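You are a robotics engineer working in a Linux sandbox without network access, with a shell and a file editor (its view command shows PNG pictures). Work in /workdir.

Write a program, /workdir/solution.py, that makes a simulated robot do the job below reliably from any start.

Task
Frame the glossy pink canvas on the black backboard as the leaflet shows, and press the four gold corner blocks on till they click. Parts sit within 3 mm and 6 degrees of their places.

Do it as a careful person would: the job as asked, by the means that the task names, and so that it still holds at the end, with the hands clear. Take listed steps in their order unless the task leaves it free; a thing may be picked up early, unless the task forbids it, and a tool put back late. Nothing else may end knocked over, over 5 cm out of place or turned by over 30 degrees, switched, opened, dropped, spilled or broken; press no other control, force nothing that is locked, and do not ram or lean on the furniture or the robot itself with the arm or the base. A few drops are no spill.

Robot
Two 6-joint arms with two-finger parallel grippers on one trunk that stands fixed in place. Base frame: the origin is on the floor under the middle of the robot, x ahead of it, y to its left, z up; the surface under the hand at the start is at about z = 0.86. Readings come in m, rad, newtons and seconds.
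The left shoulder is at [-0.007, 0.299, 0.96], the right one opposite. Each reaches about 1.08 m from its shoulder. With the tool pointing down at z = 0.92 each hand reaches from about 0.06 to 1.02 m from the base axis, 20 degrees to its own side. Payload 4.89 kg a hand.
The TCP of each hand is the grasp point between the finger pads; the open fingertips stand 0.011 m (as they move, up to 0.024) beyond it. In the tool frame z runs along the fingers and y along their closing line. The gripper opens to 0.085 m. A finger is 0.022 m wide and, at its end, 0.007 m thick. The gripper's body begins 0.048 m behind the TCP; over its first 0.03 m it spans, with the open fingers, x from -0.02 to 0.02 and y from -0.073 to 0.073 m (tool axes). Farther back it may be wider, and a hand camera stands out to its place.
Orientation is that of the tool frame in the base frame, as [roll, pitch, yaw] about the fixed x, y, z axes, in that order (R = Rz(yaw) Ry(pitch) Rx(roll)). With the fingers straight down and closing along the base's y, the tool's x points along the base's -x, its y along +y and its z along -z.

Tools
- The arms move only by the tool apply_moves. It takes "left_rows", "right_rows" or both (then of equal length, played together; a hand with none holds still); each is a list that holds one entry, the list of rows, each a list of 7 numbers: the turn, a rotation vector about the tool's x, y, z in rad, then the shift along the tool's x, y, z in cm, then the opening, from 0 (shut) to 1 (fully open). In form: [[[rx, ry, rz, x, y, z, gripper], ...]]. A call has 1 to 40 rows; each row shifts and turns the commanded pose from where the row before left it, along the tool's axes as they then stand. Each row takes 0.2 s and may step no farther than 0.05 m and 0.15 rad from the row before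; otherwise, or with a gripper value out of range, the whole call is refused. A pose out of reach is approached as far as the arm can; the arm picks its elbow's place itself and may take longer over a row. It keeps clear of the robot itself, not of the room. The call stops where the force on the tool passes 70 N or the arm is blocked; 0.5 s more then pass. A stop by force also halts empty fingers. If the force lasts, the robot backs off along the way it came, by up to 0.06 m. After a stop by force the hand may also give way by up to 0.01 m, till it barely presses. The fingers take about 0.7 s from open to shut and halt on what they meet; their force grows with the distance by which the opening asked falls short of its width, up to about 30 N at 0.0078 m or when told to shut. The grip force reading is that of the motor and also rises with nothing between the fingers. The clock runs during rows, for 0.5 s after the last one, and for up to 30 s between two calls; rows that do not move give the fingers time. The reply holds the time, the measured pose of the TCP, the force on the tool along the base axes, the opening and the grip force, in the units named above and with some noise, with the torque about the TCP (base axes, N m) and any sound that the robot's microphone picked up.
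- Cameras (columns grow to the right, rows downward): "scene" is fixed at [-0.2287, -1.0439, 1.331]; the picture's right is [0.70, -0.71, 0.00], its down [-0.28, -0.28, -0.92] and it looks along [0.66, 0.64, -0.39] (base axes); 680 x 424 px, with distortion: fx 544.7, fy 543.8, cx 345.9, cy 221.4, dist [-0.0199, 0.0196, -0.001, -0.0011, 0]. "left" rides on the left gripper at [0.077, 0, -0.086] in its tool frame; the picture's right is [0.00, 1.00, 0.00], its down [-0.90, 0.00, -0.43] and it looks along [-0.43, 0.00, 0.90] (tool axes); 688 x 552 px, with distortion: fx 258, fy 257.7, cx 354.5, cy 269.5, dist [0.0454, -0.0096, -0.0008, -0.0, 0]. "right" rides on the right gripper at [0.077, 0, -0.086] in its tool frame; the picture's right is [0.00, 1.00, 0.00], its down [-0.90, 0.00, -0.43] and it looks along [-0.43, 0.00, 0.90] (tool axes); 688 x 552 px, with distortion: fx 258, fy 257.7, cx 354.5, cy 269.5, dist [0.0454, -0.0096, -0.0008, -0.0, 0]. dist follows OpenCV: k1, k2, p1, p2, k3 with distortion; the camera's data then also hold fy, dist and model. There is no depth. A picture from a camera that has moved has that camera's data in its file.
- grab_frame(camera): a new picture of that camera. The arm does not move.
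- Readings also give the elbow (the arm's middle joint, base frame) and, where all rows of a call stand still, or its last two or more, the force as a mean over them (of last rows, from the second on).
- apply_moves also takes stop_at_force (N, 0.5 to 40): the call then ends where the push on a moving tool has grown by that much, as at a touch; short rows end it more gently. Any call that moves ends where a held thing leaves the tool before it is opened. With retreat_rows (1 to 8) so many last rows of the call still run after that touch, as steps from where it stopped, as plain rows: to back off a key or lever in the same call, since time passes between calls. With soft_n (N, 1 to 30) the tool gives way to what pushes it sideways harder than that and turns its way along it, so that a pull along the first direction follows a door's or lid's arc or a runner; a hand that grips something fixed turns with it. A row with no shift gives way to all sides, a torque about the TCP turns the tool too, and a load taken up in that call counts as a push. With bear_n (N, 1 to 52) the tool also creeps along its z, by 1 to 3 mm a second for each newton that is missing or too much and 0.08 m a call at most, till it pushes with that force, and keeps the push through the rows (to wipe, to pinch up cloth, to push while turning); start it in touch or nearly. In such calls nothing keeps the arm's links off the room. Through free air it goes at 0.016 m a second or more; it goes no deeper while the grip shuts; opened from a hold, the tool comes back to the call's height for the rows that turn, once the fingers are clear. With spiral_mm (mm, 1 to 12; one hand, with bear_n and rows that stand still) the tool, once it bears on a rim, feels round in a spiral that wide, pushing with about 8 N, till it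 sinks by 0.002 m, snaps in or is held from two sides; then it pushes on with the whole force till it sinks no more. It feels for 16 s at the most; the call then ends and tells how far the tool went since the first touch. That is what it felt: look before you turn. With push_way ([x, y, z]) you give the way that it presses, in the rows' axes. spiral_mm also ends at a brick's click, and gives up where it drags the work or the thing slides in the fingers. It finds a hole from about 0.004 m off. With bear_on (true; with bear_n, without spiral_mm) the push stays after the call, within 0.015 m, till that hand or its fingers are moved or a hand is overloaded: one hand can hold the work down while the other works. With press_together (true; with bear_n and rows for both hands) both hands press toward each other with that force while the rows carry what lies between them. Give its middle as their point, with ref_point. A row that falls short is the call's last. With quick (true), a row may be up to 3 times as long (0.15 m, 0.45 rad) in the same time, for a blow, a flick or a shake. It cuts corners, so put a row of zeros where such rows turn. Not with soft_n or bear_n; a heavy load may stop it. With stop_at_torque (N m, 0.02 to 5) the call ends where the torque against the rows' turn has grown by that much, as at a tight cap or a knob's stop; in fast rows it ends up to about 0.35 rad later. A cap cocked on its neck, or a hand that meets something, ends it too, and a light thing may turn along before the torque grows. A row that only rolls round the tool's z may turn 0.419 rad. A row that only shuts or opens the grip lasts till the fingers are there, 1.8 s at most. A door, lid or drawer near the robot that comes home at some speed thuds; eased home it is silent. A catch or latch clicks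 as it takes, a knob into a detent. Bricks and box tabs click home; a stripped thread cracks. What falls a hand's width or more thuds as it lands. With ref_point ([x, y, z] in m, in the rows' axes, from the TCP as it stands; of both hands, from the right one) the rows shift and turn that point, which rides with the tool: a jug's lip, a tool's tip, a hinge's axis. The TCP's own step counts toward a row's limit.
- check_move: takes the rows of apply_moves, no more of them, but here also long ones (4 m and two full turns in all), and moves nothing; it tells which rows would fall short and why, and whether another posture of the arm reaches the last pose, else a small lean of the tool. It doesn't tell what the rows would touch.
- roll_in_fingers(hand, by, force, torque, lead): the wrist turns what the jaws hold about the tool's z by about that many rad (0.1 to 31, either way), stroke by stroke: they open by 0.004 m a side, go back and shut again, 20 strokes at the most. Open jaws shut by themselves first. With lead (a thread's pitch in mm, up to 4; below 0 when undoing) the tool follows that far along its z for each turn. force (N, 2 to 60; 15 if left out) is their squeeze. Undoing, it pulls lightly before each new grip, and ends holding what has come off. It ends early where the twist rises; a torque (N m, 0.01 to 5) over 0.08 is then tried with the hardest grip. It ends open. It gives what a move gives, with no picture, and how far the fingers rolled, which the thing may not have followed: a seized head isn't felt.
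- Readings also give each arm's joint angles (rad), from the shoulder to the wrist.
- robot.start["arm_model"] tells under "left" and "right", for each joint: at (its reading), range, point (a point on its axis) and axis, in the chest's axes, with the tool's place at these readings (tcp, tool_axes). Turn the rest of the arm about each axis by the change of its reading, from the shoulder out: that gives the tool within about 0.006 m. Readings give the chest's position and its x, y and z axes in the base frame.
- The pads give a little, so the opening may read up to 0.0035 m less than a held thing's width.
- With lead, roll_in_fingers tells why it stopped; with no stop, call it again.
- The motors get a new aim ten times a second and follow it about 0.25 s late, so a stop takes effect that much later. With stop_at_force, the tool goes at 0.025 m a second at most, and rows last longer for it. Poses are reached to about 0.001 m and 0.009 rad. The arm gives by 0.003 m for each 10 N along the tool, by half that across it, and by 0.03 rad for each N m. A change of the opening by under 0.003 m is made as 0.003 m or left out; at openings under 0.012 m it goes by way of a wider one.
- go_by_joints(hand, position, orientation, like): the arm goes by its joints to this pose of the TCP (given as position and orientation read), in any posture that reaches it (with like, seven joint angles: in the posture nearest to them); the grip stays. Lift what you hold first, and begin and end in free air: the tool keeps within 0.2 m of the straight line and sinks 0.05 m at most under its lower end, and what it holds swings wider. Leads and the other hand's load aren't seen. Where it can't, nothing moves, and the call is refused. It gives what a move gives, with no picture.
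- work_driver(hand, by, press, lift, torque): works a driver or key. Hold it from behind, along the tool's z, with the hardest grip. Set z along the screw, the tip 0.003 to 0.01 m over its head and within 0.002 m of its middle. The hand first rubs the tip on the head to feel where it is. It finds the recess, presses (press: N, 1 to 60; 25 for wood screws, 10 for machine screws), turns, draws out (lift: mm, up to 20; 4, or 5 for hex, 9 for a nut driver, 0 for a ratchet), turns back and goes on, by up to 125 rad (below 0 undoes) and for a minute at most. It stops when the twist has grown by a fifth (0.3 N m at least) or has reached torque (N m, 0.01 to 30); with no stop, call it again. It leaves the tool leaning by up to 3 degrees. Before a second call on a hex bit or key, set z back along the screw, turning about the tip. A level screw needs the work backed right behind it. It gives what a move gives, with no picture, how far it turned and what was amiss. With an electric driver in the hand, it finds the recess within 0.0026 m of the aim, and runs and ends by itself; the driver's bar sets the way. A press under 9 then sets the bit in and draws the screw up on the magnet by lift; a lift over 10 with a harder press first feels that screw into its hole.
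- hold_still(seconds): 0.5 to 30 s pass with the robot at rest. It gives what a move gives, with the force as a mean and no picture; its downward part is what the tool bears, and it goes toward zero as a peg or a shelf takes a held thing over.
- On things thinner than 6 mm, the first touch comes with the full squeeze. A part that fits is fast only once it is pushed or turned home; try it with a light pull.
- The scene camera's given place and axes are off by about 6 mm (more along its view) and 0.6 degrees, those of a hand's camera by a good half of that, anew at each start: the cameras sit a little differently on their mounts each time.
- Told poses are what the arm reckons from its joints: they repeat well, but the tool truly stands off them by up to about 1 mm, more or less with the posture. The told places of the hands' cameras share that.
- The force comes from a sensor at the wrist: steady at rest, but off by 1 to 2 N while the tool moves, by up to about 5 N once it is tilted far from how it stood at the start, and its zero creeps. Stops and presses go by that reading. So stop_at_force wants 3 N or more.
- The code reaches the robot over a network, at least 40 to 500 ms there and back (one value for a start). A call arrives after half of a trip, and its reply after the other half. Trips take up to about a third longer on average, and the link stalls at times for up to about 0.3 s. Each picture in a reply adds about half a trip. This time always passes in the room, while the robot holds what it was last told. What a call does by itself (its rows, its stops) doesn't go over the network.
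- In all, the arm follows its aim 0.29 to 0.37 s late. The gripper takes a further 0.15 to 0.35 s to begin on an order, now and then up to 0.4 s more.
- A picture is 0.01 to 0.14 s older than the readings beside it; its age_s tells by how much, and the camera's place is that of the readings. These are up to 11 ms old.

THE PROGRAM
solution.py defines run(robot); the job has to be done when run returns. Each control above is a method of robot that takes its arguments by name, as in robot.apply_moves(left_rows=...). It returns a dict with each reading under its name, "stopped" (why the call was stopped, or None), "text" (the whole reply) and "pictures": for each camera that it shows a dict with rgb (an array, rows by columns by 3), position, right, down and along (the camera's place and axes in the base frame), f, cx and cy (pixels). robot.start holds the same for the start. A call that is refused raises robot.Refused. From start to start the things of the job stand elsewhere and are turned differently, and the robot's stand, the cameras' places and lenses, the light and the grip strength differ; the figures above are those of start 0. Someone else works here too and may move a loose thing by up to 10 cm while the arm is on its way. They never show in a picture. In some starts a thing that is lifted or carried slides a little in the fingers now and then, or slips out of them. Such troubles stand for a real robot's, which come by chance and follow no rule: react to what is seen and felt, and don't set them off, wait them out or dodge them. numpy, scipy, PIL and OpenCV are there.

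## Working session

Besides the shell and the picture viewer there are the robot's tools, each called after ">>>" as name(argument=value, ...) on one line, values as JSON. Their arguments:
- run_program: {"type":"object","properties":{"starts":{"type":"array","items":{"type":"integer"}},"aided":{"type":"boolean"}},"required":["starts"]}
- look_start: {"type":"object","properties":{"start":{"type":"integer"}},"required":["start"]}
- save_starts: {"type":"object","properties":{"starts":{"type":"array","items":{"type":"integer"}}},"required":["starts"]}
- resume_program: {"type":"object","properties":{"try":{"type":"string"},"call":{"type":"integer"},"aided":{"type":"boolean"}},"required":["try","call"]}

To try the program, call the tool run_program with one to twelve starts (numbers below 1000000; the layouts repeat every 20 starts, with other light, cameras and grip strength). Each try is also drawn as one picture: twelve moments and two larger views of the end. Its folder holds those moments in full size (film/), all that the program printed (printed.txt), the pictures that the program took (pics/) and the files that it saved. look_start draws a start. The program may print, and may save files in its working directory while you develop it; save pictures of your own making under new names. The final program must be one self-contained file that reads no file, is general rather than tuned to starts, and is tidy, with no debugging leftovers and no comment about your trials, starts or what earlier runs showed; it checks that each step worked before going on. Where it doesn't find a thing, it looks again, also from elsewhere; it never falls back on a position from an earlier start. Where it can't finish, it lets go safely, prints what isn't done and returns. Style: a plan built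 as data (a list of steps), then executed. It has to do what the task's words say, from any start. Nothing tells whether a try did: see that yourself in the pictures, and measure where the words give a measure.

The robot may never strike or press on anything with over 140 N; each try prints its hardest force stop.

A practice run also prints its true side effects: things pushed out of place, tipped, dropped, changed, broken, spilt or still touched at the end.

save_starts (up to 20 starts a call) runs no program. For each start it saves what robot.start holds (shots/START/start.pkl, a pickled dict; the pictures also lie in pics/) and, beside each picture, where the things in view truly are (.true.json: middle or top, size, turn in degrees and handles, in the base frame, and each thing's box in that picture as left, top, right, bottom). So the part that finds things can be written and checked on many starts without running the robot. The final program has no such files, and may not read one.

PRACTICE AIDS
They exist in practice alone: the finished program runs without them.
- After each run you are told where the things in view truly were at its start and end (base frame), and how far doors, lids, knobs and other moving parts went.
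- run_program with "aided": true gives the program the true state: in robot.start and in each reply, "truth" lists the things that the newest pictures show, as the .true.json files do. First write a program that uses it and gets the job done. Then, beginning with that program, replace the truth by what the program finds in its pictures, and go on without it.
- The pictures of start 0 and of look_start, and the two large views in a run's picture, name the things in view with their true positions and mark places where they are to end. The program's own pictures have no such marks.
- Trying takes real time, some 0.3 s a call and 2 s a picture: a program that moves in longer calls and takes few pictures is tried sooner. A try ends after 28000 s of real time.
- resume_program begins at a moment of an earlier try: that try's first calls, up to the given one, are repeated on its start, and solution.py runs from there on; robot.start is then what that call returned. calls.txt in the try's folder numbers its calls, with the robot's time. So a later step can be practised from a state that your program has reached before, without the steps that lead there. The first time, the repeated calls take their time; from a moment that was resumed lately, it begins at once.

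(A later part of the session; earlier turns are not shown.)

View /workdir/v/leaf.png

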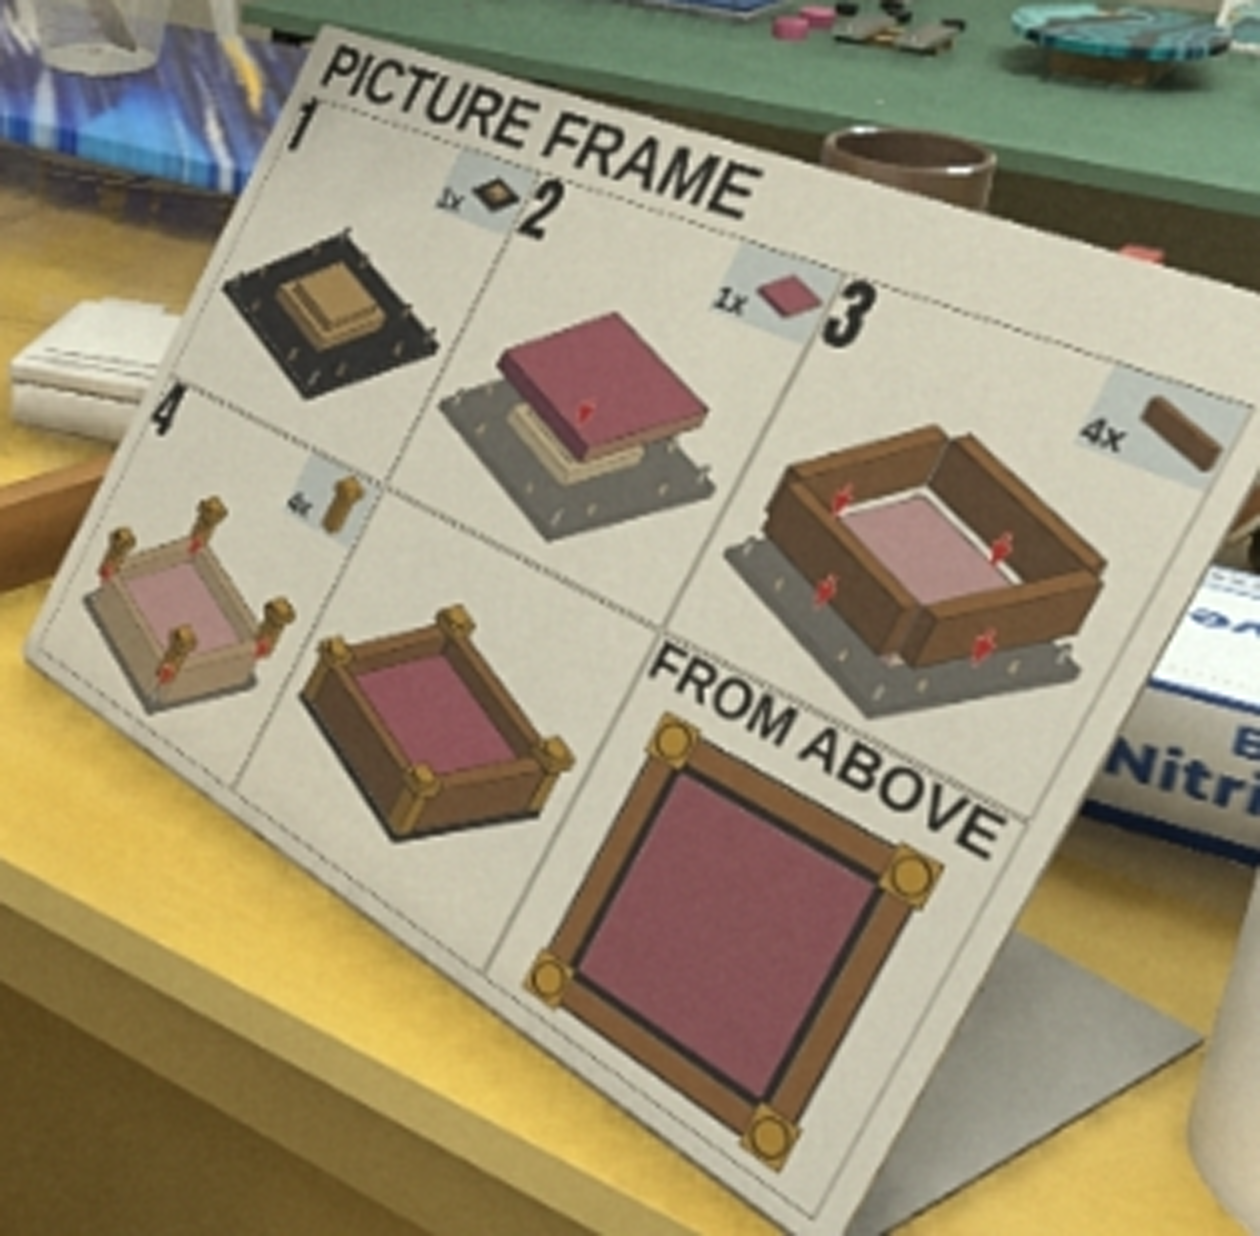

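```bash
cd /workdir; python3 - <<'E'
import json,pickle
for s in range(20):
    th={}
    for c in('scene','left','right'):
        for t in json.load(open(f'/workdir/shots/{s}/pics/000_{c}.true.json'))['things']:
            th[(t['name'],tuple(t.get('centre',t.get('top',[]))))]=t
    st=pickle.load(open(f'/workdir/shots/{s}/start.pkl','rb'))
    print('==',s,st['left_position'],st['right_position'],st['pictures']['scene']['position'], st['chest position'])
    for k in sorted(th):
        t=th[k]
        if t['name'] in('stir stick','dust pick','painting block'): continue
        if 'size' not in t: print('  ',{k:v for k,v in t.items() if k!='box'}); continue
        print('  ',t['name'][:14],*t['centre'],'|',*t['size'],'|',t['yaw'],t['tilt'])
E
```

```text
== 0 [0.4732, 0.0388, 1.1617] [0.4708, -0.4504, 1.1516] [-0.2287 -1.0439  1.331 ] [-0.0, -0.0001, 0.9603]
   corner block 0.342 0.2 0.873 | 0.03 0.03 0.057 | -116.0 84
   corner block 0.537 0.275 0.873 | 0.03 0.03 0.057 | 98.0 84
   corner block 0.555 0.118 0.877 | 0.03 0.03 0.057 | -15.0 94
   corner block 0.654 -0.038 0.873 | 0.03 0.03 0.057 | -141.0 84
   corner block h 0.517 0.09 0.87 | 0.208 0.04 0.02 | -90.0 0
   frame backboar 0.393 -0.162 0.876 | 0.204 0.204 0.033 | -90.0 0
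   frame bar 0.395 -0.351 0.883 | 0.161 0.018 0.046 | -3.0 0
   frame bar 0.401 -0.39 0.883 | 0.161 0.018 0.046 | 0.0 0
   frame bar 0.406 -0.305 0.883 | 0.161 0.018 0.046 | 0.0 0
   frame bar 0.443 -0.447 0.883 | 0.161 0.018 0.046 | -12.0 0
   glossy pink ca 0.388 0.034 0.899 | 0.15 0.15 0.018 | -89.0 0
== 1 [0.5066, 0.2395, 1.15] [0.5533, -0.2284, 1.1085] [-0.2389 -0.5514  2.1886] [-0.0001, 0.0, 0.9599]
   {'name': 'alcohol spray bottle trigger', 'centre': [0.67, 0.491, 1.04], 'handles': [[0.673, 0.485, 1.035]], 'moves': 'turns', 'axis': [0.94, 0.34, 0.0], 'pivot': [0.669, 0.495, 1.063], 'now': -0.0, 'shut_open': [0.0, 20.0]}
   {'name': 'brush case lid', 'centre': [0.736, -0.347, 0.898], 'handles': [[0.74, -0.167, 0.898]], 'moves': 'turns', 'axis': [0.32, -0.95, 0.0], 'pivot': [0.685, -0.365, 0.889], 'now': -0.0, 'shut_open': [0.0, 105.0]}
   corner block 0.481 0.369 0.873 | 0.03 0.03 0.057 | 22.0 84
   corner block 0.551 0.19 0.878 | 0.03 0.03 0.057 | -2.0 90
   corner block 0.565 0.296 0.878 | 0.03 0.03 0.057 | -4.0 95
   corner block 0.676 0.015 0.873 | 0.03 0.03 0.057 | 16.0 84
   corner block h 0.54 0.234 0.87 | 0.208 0.04 0.02 | -94.0 0
   frame backboar 0.478 -0.006 0.876 | 0.204 0.204 0.033 | -88.0 0
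   frame bar 0.42 -0.206 0.883 | 0.161 0.018 0.046 | 1.0 0
   frame bar 0.445 -0.155 0.883 | 0.161 0.018 0.046 | 4.0 0
   frame bar 0.446 -0.242 0.883 | 0.161 0.018 0.046 | -1.0 0
   frame bar 0.488 -0.283 0.883 | 0.161 0.018 0.046 | 1.0 0
   glossy pink ca 0.411 0.213 0.899 | 0.15 0.15 0.018 | -97.0 0
== 2 [0.4665, 0.0885, 1.1533] [0.4867, -0.2784, 1.203] [-0.2472 -0.9976  1.9856] [0.0001, -0.0, 0.9601]
   corner block 0.473 0.269 0.873 | 0.03 0.03 0.057 | 124.0 84
   corner block 0.491 0.345 0.873 | 0.03 0.03 0.057 | 59.0 84
   corner block 0.649 -0.123 0.873 | 0.03 0.03 0.057 | -27.0 84
   corner block 0.72 0.033 0.873 | 0.03 0.03 0.057 | 62.0 84
   corner block h 0.567 0.14 0.87 | 0.208 0.04 0.02 | -90.0 0
   frame backboar 0.457 -0.106 0.876 | 0.204 0.204 0.033 | -92.0 0
   frame bar 0.441 -0.342 0.883 | 0.161 0.018 0.046 | 1.0 0
   frame bar 0.45 -0.406 0.883 | 0.161 0.018 0.046 | -1.0 0
   frame bar 0.48 -0.247 0.883 | 0.161 0.018 0.046 | -6.0 0
   frame bar 0.502 -0.296 0.883 | 0.161 0.018 0.046 | 4.0 0
   glossy pink ca 0.427 0.12 0.899 | 0.15 0.15 0.018 | -87.0 0
   stick pot 0.665 0.25 0.895 | 0.068 0.066 0.07 | 90.0 0
== 3 [0.3884, 0.0151, 1.2064] [0.4696, -0.4803, 1.168] [-0.0402 -0.9463  1.6635] [0.0, -0.0001, 0.96]
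   brush case 0.742 -0.496 0.874 | 0.4 0.119 0.029 | 109.0 0
   {'name': 'brush case lid', 'centre': [0.736, -0.497, 0.898], 'handles': [[0.74, -0.317, 0.898]], 'moves': 'turns', 'axis': [0.32, -0.95, 0.0], 'pivot': [0.685, -0.515, 0.889], 'now': -0.0, 'shut_open': [0.0, 105.0]}
   corner block 0.452 0.167 0.873 | 0.03 0.03 0.057 | -29.0 84
   corner block 0.594 -0.09 0.873 | 0.03 0.03 0.057 | 164.0 84
   corner block 0.62 -0.01 0.873 | 0.03 0.03 0.057 | 42.0 84
   corner block 0.622 -0.223 0.873 | 0.03 0.03 0.057 | 89.0 84
   corner block h 0.567 0.09 0.87 | 0.208 0.04 0.02 | -90.0 0
   frame backboar 0.459 -0.148 0.876 | 0.204 0.204 0.033 | -87.0 0
   frame bar 0.465 -0.343 0.883 | 0.161 0.018 0.046 | 2.0 0
   frame bar 0.468 -0.389 0.883 | 0.161 0.018 0.046 | 6.0 0
   frame bar 0.477 -0.294 0.883 | 0.161 0.018 0.046 | -5.0 0
   frame bar 0.484 -0.446 0.883 | 0.161 0.018 0.046 | 4.0 0
   framing leafle 0.478 -0.732 0.993 | 0.42 0.193 0.265 | -104.0 0
   glossy pink ca 0.426 0.057 0.899 | 0.15 0.15 0.018 | -88.0 0
== 4 [0.4725, 0.0441, 1.1178] [0.504, -0.347, 1.1757] [-0.4964 -0.974   1.8331] [0.0001, -0.0001, 0.9598]
   {'name': 'alcohol spray bottle trigger', 'centre': [0.62, 0.341, 1.04], 'handles': [[0.623, 0.335, 1.035]], 'moves': 'turns', 'axis': [0.94, 0.34, 0.0], 'pivot': [0.619, 0.345, 1.063], 'now': -0.0, 'shut_open': [0.0, 20.0]}
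   corner block 0.335 0.215 0.873 | 0.03 0.03 0.057 | -164.0 84
   corner block 0.413 0.258 0.873 | 0.03 0.03 0.057 | -178.0 84
   corner block 0.58 -0.123 0.873 | 0.03 0.03 0.057 | -62.0 84
   corner block 0.656 -0.022 0.873 | 0.03 0.03 0.057 | 80.0 84
   corner block h 0.517 0.09 0.87 | 0.208 0.04 0.02 | -90.0 0
   frame backboar 0.405 -0.147 0.876 | 0.204 0.204 0.033 | -88.0 0
   frame bar 0.402 -0.476 0.883 | 0.161 0.018 0.046 | 179.0 0
   frame bar 0.45 -0.287 0.883 | 0.161 0.018 0.046 | 7.0 0
   frame bar 0.454 -0.344 0.883 | 0.161 0.018 0.046 | -7.0 0
   frame bar 0.457 -0.421 0.883 | 0.161 0.018 0.046 | 10.0 0
   glossy pink ca 0.388 0.065 0.899 | 0.15 0.15 0.018 | -90.0 0
   stick pot 0.615 0.2 0.895 | 0.068 0.066 0.07 | 90.0 0
== 5 [0.5383, 0.2989, 1.1167] [0.5234, -0.2008, 1.1143] [-0.0219  0.7545  1.288 ] [-0.0, -0.0, 0.96]
   corner block 0.503 0.432 0.873 | 0.03 0.03 0.057 | 91.0 84
   corner block 0.584 0.263 0.877 | 0.03 0.03 0.057 | -130.0 73
   corner block 0.7 0.09 0.873 | 0.03 0.03 0.057 | -78.0 84
   corner block 0.758 0.206 0.873 | 0.03 0.03 0.057 | -144.0 84
   corner block h 0.617 0.29 0.87 | 0.208 0.04 0.02 | -90.0 0
   frame backboar 0.49 0.053 0.876 | 0.204 0.204 0.033 | -7.0 0
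   frame bar 0.485 -0.254 0.883 | 0.161 0.018 0.046 | 5.0 0
   frame bar 0.501 -0.153 0.883 | 0.161 0.018 0.046 | -175.0 0
   frame bar 0.522 -0.088 0.883 | 0.161 0.018 0.046 | -2.0 0
   frame bar 0.528 -0.2 0.883 | 0.161 0.018 0.046 | -2.0 0
   glossy pink ca 0.478 0.261 0.899 | 0.15 0.15 0.018 | -90.0 0
   stick pot 0.715 0.4 0.895 | 0.068 0.066 0.07 | 90.0 0
== 6 [0.387, 0.0319, 1.1984] [0.5151, -0.339, 1.1206] [-0.3551 -1.2776  1.4372] [0.0001, 0.0, 0.9597]
   brush case 0.792 -0.496 0.874 | 0.4 0.119 0.029 | 109.0 0
   {'name': 'brush case lid', 'centre': [0.786, -0.497, 0.898], 'handles': [[0.79, -0.317, 0.898]], 'moves': 'turns', 'axis': [0.32, -0.95, 0.0], 'pivot': [0.735, -0.515, 0.889], 'now': -0.0, 'shut_open': [0.0, 105.0]}
   corner block 0.458 0.225 0.873 | 0.03 0.03 0.057 | 23.0 84
   corner block 0.695 -0.12 0.873 | 0.03 0.03 0.057 | -74.0 84
   corner block 0.733 0.118 0.873 | 0.03 0.03 0.057 | -3.0 84
   corner block 0.75 -0.002 0.877 | 0.03 0.03 0.057 | -123.0 82
   corner block h 0.617 0.09 0.87 | 0.208 0.04 0.02 | -90.0 0
   frame backboar 0.5 -0.146 0.876 | 0.204 0.204 0.033 | -176.0 0
   frame bar 0.49 -0.394 0.883 | 0.161 0.018 0.046 | 1.0 0
   frame bar 0.494 -0.347 0.883 | 0.161 0.018 0.046 | 2.0 0
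   frame bar 0.52 -0.301 0.883 | 0.161 0.018 0.046 | 1.0 0
   frame bar 0.565 -0.443 0.883 | 0.161 0.018 0.046 | 177.0 0
   framing leafle 0.527 -0.717 0.993 | 0.42 0.193 0.265 | -103.0 0
   glossy pink ca 0.463 0.065 0.899 | 0.15 0.15 0.018 | -99.0 0
== 7 [0.521, 0.2076, 1.1347] [0.4539, -0.1378, 1.1949] [0.0275 0.8267 1.288 ] [0.0, 0.0001, 0.96]
   corner block 0.415 0.386 0.873 | 0.03 0.03 0.057 | 176.0 84
   corner block 0.591 0.433 0.873 | 0.03 0.03 0.057 | 51.0 84
   corner block 0.642 -0.051 0.873 | 0.03 0.03 0.057 | -170.0 84
   corner block 0.682 0.051 0.873 | 0.03 0.03 0.057 | -124.0 84
   corner block h 0.567 0.24 0.87 | 0.208 0.04 0.02 | -90.0 0
   frame backboar 0.447 -0.002 0.876 | 0.204 0.204 0.033 | -89.0 0
   frame bar 0.436 -0.244 0.883 | 0.161 0.018 0.046 | 5.0 0
   frame bar 0.437 -0.155 0.883 | 0.161 0.018 0.046 | 0.0 0
   frame bar 0.455 -0.195 0.883 | 0.161 0.018 0.046 | 0.0 0
   frame bar 0.482 -0.296 0.883 | 0.161 0.018 0.046 | -5.0 0
   glossy pink ca 0.413 0.231 0.899 | 0.15 0.15 0.018 | -97.0 0
== 8 [0.4956, 0.263, 1.2008] [0.4644, -0.1005, 1.1982] [-0.0833  1.0835  1.4963] [-0.0, -0.0, 0.96]
   {'name': 'alcohol spray bottle trigger', 'centre': [0.62, 0.491, 1.04], 'handles': [[0.623, 0.485, 1.035]], 'moves': 'turns', 'axis': [0.94, 0.34, 0.0], 'pivot': [0.619, 0.495, 1.063], 'now': -0.0, 'shut_open': [0.0, 20.0]}
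   corner block 0.515 0.342 0.878 | 0.03 0.03 0.057 | 102.0 90
   corner block 0.53 0.396 0.873 | 0.03 0.03 0.057 | -47.0 84
   corner block 0.618 0.172 0.879 | 0.03 0.03 0.057 | -144.0 98
   corner block 0.631 0.238 0.879 | 0.03 0.03 0.057 | -158.0 98
   corner block h 0.517 0.24 0.87 | 0.208 0.04 0.02 | -90.0 0
   frame backboar 0.407 0.014 0.876 | 0.204 0.204 0.033 | 1.0 0
   frame bar 0.396 -0.279 0.883 | 0.161 0.018 0.046 | 12.0 0
   frame bar 0.397 -0.145 0.883 | 0.161 0.018 0.046 | 178.0 0
   frame bar 0.428 -0.206 0.883 | 0.161 0.018 0.046 | 12.0 0
   frame bar 0.601 -0.016 0.883 | 0.161 0.018 0.046 | -90.0 0
   glossy pink ca 0.377 0.23 0.899 | 0.15 0.15 0.018 | -94.0 0
   stick pot 0.615 0.35 0.895 | 0.068 0.066 0.07 | 90.0 0
== 9 [0.5375, 0.159, 1.1187] [0.4826, -0.2844, 1.1373] [-0.8509 -1.3231  1.4838] [-0.0001, -0.0001, 0.96]
   corner block 0.453 0.375 0.873 | 0.03 0.03 0.057 | 75.0 84
   corner block 0.632 0.164 0.879 | 0.03 0.03 0.057 | -176.0 96
   corner block 0.638 -0.055 0.873 | 0.03 0.03 0.057 | 65.0 84
   corner block 0.704 0.029 0.873 | 0.03 0.03 0.057 | -41.0 84
   corner block h 0.567 0.19 0.87 | 0.208 0.04 0.02 | -90.0 0
   frame backboar 0.45 -0.041 0.876 | 0.204 0.204 0.033 | -95.0 0
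   frame bar 0.425 -0.34 0.883 | 0.161 0.018 0.046 | 1.0 0
   frame bar 0.44 -0.254 0.883 | 0.161 0.018 0.046 | 1.0 0
   frame bar 0.448 -0.297 0.883 | 0.161 0.018 0.046 | -1.0 0
   frame bar 0.481 -0.198 0.883 | 0.161 0.018 0.046 | 6.0 0
   glossy pink ca 0.446 0.18 0.899 | 0.15 0.15 0.018 | -93.0 0
== 10 [0.539, 0.2756, 1.11] [0.4648, -0.096, 1.187] [-0.1136 -0.9209  1.4634] [0.0001, 0.0, 0.9601]
   corner block 0.392 0.425 0.873 | 0.03 0.03 0.057 | 32.0 84
   corner block 0.512 0.455 0.873 | 0.03 0.03 0.057 | -152.0 84
   corner block 0.557 0.21 0.877 | 0.03 0.03 0.057 | -52.0 94
   corner block 0.602 0.104 0.873 | 0.03 0.03 0.057 | 146.0 84
   corner block h 0.517 0.29 0.87 | 0.208 0.04 0.02 | -90.0 0
   frame backboar 0.393 0.059 0.876 | 0.204 0.204 0.033 | 91.0 0
   frame bar 0.378 -0.094 0.883 | 0.161 0.018 0.046 | -3.0 0
   frame bar 0.421 -0.145 0.883 | 0.161 0.018 0.046 | -2.0 0
   frame bar 0.429 -0.199 0.883 | 0.161 0.018 0.046 | -176.0 0
   frame bar 0.434 -0.253 0.883 | 0.161 0.018 0.046 | 169.0 0
   glossy pink ca 0.388 0.265 0.899 | 0.15 0.15 0.018 | -90.0 0
   stick pot 0.615 0.4 0.895 | 0.068 0.066 0.07 | 90.0 0
== 11 [0.5256, 0.1952, 1.1219] [0.5191, -0.2117, 1.1958] [-0.0464 -1.0279  1.2041] [-0.0001, -0.0001, 0.96]
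   corner block 0.466 0.33 0.873 | 0.03 0.03 0.057 | -179.0 84
   corner block 0.596 0.401 0.873 | 0.03 0.03 0.057 | 153.0 84
   corner block 0.715 0.096 0.873 | 0.03 0.03 0.057 | 144.0 84
   corner block 0.759 0.02 0.873 | 0.03 0.03 0.057 | 60.0 84
   corner block h 0.666 0.19 0.87 | 0.208 0.04 0.02 | -91.0 0
   frame backboar 0.554 -0.065 0.876 | 0.204 0.204 0.033 | -91.0 0
   frame bar 0.518 -0.245 0.883 | 0.161 0.018 0.046 | 179.0 0
   frame bar 0.53 -0.296 0.883 | 0.161 0.018 0.046 | -3.0 0
   frame bar 0.586 -0.368 0.883 | 0.161 0.018 0.046 | -2.0 0
   frame bar 0.59 -0.203 0.883 | 0.161 0.018 0.046 | -4.0 0
   glossy pink ca 0.545 0.146 0.899 | 0.15 0.15 0.018 | -80.0 0
== 12 [0.5508, 0.101, 1.1246] [0.4903, -0.2719, 1.1922] [-0.2056  0.9864  2.2744] [0.0, 0.0001, 0.9599]
   corner block 0.394 0.254 0.873 | 0.03 0.03 0.057 | 178.0 84
   corner block 0.51 0.369 0.873 | 0.03 0.03 0.057 | 114.0 84
   corner block 0.557 0.156 0.88 | 0.03 0.03 0.057 | 172.0 81
   corner block 0.643 -0.162 0.873 | 0.03 0.03 0.057 | -113.0 84
   corner block h 0.567 0.14 0.87 | 0.208 0.04 0.02 | -90.0 0
   frame backboar 0.477 -0.099 0.876 | 0.204 0.204 0.033 | -83.0 0
   frame bar 0.422 -0.363 0.883 | 0.161 0.018 0.046 | 9.0 0
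   frame bar 0.438 -0.303 0.883 | 0.161 0.018 0.046 | -6.0 0
   frame bar 0.442 -0.249 0.883 | 0.161 0.018 0.046 | -3.0 0
   frame bar 0.481 -0.423 0.883 | 0.161 0.018 0.046 | -4.0 0
   glossy pink ca 0.391 0.123 0.899 | 0.15 0.15 0.018 | -86.0 0
   stick pot 0.665 0.25 0.895 | 0.068 0.066 0.07 | 90.0 0
== 13 [0.5382, 0.1572, 1.1259] [0.5384, -0.3432, 1.1854] [-0.2351 -1.0188  1.355 ] [-0.0001, 0.0, 0.9601]
   {'name': 'alcohol spray bottle trigger', 'centre': [0.62, 0.391, 1.04], 'handles': [[0.623, 0.385, 1.035]], 'moves': 'turns', 'axis': [0.94, 0.34, 0.0], 'pivot': [0.619, 0.395, 1.063], 'now': -0.0, 'shut_open': [0.0, 20.0]}
   corner block 0.349 -0.096 0.873 | 0.03 0.03 0.057 | -174.0 84
   corner block 0.423 0.238 0.873 | 0.03 0.03 0.057 | -97.0 84
   corner block 0.491 0.179 0.881 | 0.03 0.03 0.057 | -12.0 83
   corner block 0.584 0.099 0.873 | 0.03 0.03 0.057 | 92.0 84
   frame backboar 0.521 -0.111 0.876 | 0.204 0.204 0.033 | 179.0 0
   frame bar 0.302 -0.111 0.883 | 0.161 0.018 0.046 | 85.0 0
   frame bar 0.405 -0.245 0.883 | 0.161 0.018 0.046 | 0.0 0
   frame bar 0.415 -0.363 0.883 | 0.161 0.018 0.046 | 55.0 0
   frame bar 0.54 -0.331 0.883 | 0.161 0.018 0.046 | -85.0 0
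   glossy pink ca 0.349 0.121 0.899 | 0.15 0.15 0.018 | -82.0 0
   stick pot 0.615 0.25 0.895 | 0.068 0.066 0.07 | 90.0 0
== 14 [0.6069, 0.3626, 1.1718] [0.3845, -0.0553, 1.2005] [-0.1162 -0.9872  1.3791] [-0.0, -0.0001, 0.9599]
   alcohol spray  0.56 0.52 0.972 | 0.099 0.052 0.225 | 110.0 0
   {'name': 'alcohol spray bottle trigger', 'centre': [0.57, 0.491, 1.04], 'handles': [[0.573, 0.485, 1.035]], 'moves': 'turns', 'axis': [0.94, 0.34, 0.0], 'pivot': [0.569, 0.495, 1.063], 'now': -0.0, 'shut_open': [0.0, 20.0]}
   corner block 0.34 0.456 0.873 | 0.03 0.03 0.057 | 154.0 84
   corner block 0.367 0.315 0.873 | 0.03 0.03 0.057 | -110.0 84
   corner block 0.508 0.193 0.877 | 0.03 0.03 0.057 | 23.0 94
   corner block 0.509 0.012 0.873 | 0.03 0.03 0.057 | -117.0 84
   frame backboar 0.361 0.012 0.876 | 0.204 0.204 0.033 | -91.0 0
   frame bar 0.34 -0.25 0.883 | 0.161 0.018 0.046 | -5.0 0
   frame bar 0.368 -0.148 0.883 | 0.161 0.018 0.046 | 1.0 0
   frame bar 0.378 -0.296 0.883 | 0.161 0.018 0.046 | -5.0 0
   frame bar 0.384 -0.195 0.883 | 0.161 0.018 0.046 | 6.0 0
   glossy pink ca 0.338 0.215 0.899 | 0.15 0.15 0.018 | -90.0 0
   stick pot 0.565 0.35 0.895 | 0.068 0.066 0.07 | 90.0 0
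== 15 [0.3821, 0.0675, 1.208] [0.4907, -0.2707, 1.1755] [-0.1969 -1.0043  1.2603] [-0.0, 0.0, 0.96]
   brush case 0.691 -0.396 0.874 | 0.4 0.119 0.029 | 109.0 0
   {'name': 'brush case lid', 'centre': [0.686, -0.397, 0.898], 'handles': [[0.69, -0.217, 0.898]], 'moves': 'turns', 'axis': [0.32, -0.95, 0.0], 'pivot': [0.635, -0.415, 0.889], 'now': -0.0, 'shut_open': [0.0, 105.0]}
   corner block 0.394 0.35 0.873 | 0.03 0.03 0.057 | 84.0 84
   corner block 0.49 0.291 0.877 | 0.03 0.03 0.057 | 178.0 80
   corner block 0.606 -0.069 0.873 | 0.03 0.03 0.057 | 72.0 84
   corner block 0.647 0.076 0.873 | 0.03 0.03 0.057 | -155.0 84
   corner block h 0.527 0.201 0.87 | 0.208 0.04 0.02 | -95.0 0
   frame backboar 0.409 -0.053 0.876 | 0.204 0.204 0.033 | -90.0 0
   frame bar 0.372 -0.205 0.883 | 0.161 0.018 0.046 | -2.0 0
   frame bar 0.405 -0.295 0.883 | 0.161 0.018 0.046 | 0.0 0
   frame bar 0.415 -0.249 0.883 | 0.161 0.018 0.046 | -3.0 0
   frame bar 0.454 -0.357 0.883 | 0.161 0.018 0.046 | -15.0 0
   glossy pink ca 0.344 0.155 0.899 | 0.15 0.15 0.018 | -82.0 0
== 16 [0.5332, 0.1722, 1.1244] [0.5215, -0.206, 1.1869] [0.0685 0.5108 1.7411] [-0.0001, 0.0001, 0.96]
   corner block 0.513 0.395 0.873 | 0.03 0.03 0.057 | 52.0 84
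   corner block 0.619 0.233 0.881 | 0.03 0.03 0.057 | -134.0 84
   corner block 0.642 0.035 0.873 | 0.03 0.03 0.057 | -153.0 84
   corner block 0.683 -0.029 0.873 | 0.03 0.03 0.057 | 118.0 84
   corner block h 0.623 0.245 0.87 | 0.208 0.04 0.02 | -90.0 0
   frame backboar 0.499 -0.016 0.876 | 0.204 0.204 0.033 | -89.0 0
   frame bar 0.469 -0.195 0.883 | 0.161 0.018 0.046 | 1.0 0
   frame bar 0.474 -0.152 0.883 | 0.161 0.018 0.046 | -6.0 0
   frame bar 0.494 -0.308 0.883 | 0.161 0.018 0.046 | 10.0 0
   frame bar 0.541 -0.246 0.883 | 0.161 0.018 0.046 | -5.0 0
   glossy pink ca 0.483 0.213 0.899 | 0.15 0.15 0.018 | -96.0 0
== 17 [0.5825, 0.2569, 1.1522] [0.5345, -0.1695, 1.1772] [-0.9801 -1.4937  2.246 ] [-0.0001, 0.0, 0.96]
   {'name': 'alcohol spray bottle trigger', 'centre': [0.62, 0.491, 1.04], 'handles': [[0.623, 0.485, 1.035]], 'moves': 'turns', 'axis': [0.94, 0.34, 0.0], 'pivot': [0.619, 0.495, 1.063], 'now': -0.0, 'shut_open': [0.0, 20.0]}
   corner block 0.396 0.361 0.873 | 0.03 0.03 0.057 | -163.0 84
   corner block 0.412 0.434 0.873 | 0.03 0.03 0.057 | 166.0 84
   corner block 0.484 0.318 0.877 | 0.03 0.03 0.057 | 176.0 91
   corner block 0.671 0.12 0.873 | 0.03 0.03 0.057 | -83.0 84
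   frame backboar 0.43 -0.011 0.876 | 0.204 0.204 0.033 | -5.0 0
   frame bar 0.393 -0.195 0.883 | 0.161 0.018 0.046 | -6.0 0
   frame bar 0.394 -0.296 0.883 | 0.161 0.018 0.046 | -8.0 0
   frame bar 0.405 -0.145 0.883 | 0.161 0.018 0.046 | 0.0 0
   frame bar 0.415 -0.245 0.883 | 0.161 0.018 0.046 | 0.0 0
   glossy pink ca 0.345 0.217 0.899 | 0.15 0.15 0.018 | -91.0 0
   stick pot 0.615 0.35 0.895 | 0.068 0.066 0.07 | 90.0 0
== 18 [0.5418, 0.3782, 1.1798] [0.5316, -0.1773, 1.192] [-0.082  -0.874   1.5806] [0.0001, 0.0001, 0.9601]
   alcohol spray  0.56 0.52 0.972 | 0.099 0.052 0.225 | 110.0 0
   {'name': 'alcohol spray bottle trigger', 'centre': [0.57, 0.491, 1.04], 'handles': [[0.573, 0.485, 1.035]], 'moves': 'turns', 'axis': [0.94, 0.34, 0.0], 'pivot': [0.569, 0.495, 1.063], 'now': -0.0, 'shut_open': [0.0, 20.0]}
   corner block 0.345 0.403 0.873 | 0.03 0.03 0.057 | 94.0 84
   corner block 0.421 0.419 0.873 | 0.03 0.03 0.057 | 99.0 84
   corner block 0.483 0.269 0.881 | 0.03 0.03 0.057 | -95.0 84
   corner block 0.611 0.123 0.873 | 0.03 0.03 0.057 | -133.0 84
   frame backboar 0.38 0.007 0.876 | 0.204 0.204 0.033 | -94.0 0
   frame bar 0.355 -0.195 0.883 | 0.161 0.018 0.046 | 0.0 0
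   frame bar 0.36 -0.249 0.883 | 0.161 0.018 0.046 | 6.0 0
   frame bar 0.371 -0.301 0.883 | 0.161 0.018 0.046 | 0.0 0
   frame bar 0.414 -0.148 0.883 | 0.161 0.018 0.046 | -8.0 0
   glossy pink ca 0.352 0.222 0.899 | 0.15 0.15 0.018 | -89.0 0
   stick pot 0.565 0.35 0.895 | 0.068 0.066 0.07 | 90.0 0
== 19 [0.587, 0.2072, 1.1575] [0.5133, -0.359, 1.1925] [1.7000e-03 7.7420e-01 1.9446e+00] [0.0, -0.0001, 0.9601]
   {'name': 'alcohol spray bottle trigger', 'centre': [0.67, 0.441, 1.04], 'handles': [[0.673, 0.435, 1.035]], 'moves': 'turns', 'axis': [0.94, 0.34, 0.0], 'pivot': [0.669, 0.445, 1.063], 'now': -0.0, 'shut_open': [0.0, 20.0]}
   corner block 0.398 0.295 0.873 | 0.03 0.03 0.057 | 136.0 84
   corner block 0.557 0.324 0.877 | 0.03 0.03 0.057 | 121.0 73
   corner block 0.59 0.025 0.873 | 0.03 0.03 0.057 | -112.0 84
   corner block 0.624 -0.111 0.873 | 0.03 0.03 0.057 | 173.0 84
   corner block h 0.58 0.207 0.87 | 0.208 0.04 0.02 | -85.0 0
   frame backboar 0.449 -0.045 0.876 | 0.204 0.204 0.033 | -91.0 0
   frame bar 0.424 -0.204 0.883 | 0.161 0.018 0.046 | 5.0 0
   frame bar 0.444 -0.342 0.883 | 0.161 0.018 0.046 | 8.0 0
   frame bar 0.498 -0.291 0.883 | 0.161 0.018 0.046 | 3.0 0
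   frame bar 0.51 -0.252 0.883 | 0.161 0.018 0.046 | -2.0 0
   glossy pink ca 0.428 0.154 0.899 | 0.15 0.15 0.018 | -88.0 0
   stick pot 0.665 0.3 0.895 | 0.068 0.066 0.07 | 90.0 0
```

View /workdir/v/g0.jpg

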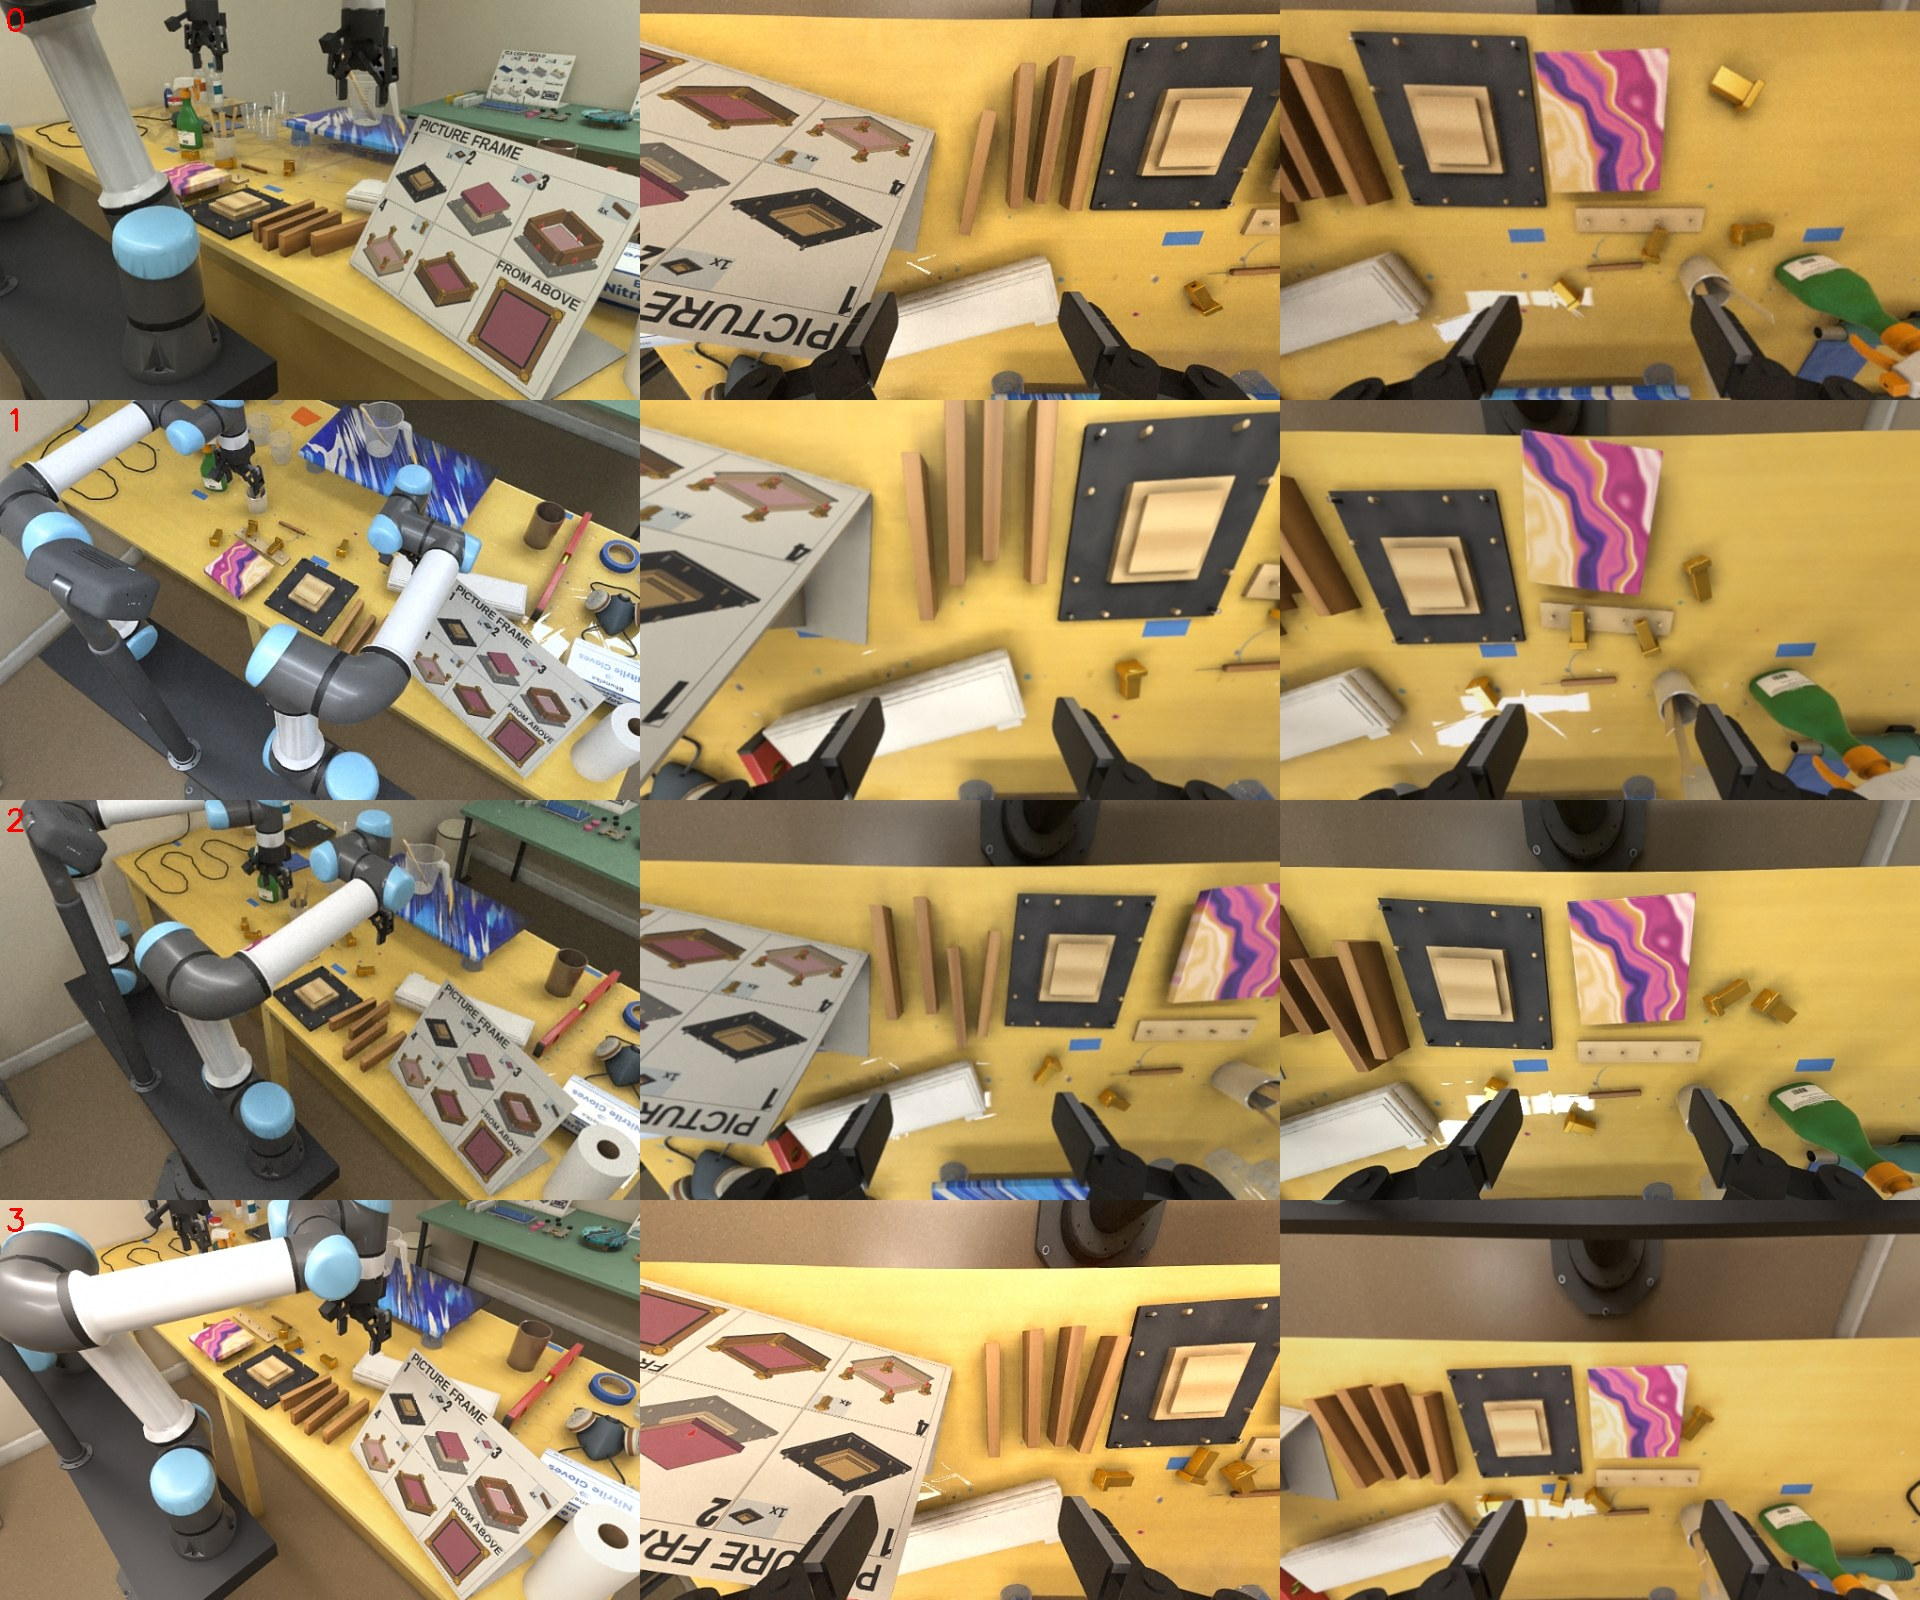

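```bash
cd /workdir; cat > /tmp/z.py <<'E'
import cv2,numpy as np
for g,ss in enumerate([range(4,12),range(12,20)]):
    rows=[]
    for s in ss:
        ims=[cv2.imread(f'shots/{s}/pics/000_{c}.png') for c in('right','left')]
        ims=[cv2.resize(i[:400],(500,290)) for k,i in enumerate(ims)]
        r=np.hstack(ims); cv2.putText(r,str(s),(5,30),0,1,(0,0,255),2); rows.append(r)
    cv2.imwrite(f'v/h{g}.jpg',np.hstack([np.vstack(rows[:4]),np.vstack(rows[4:])]),[cv2.IMWRITE_JPEG_QUALITY,88])
E
python3 /tmp/z.py
```

```text
(no output)
```

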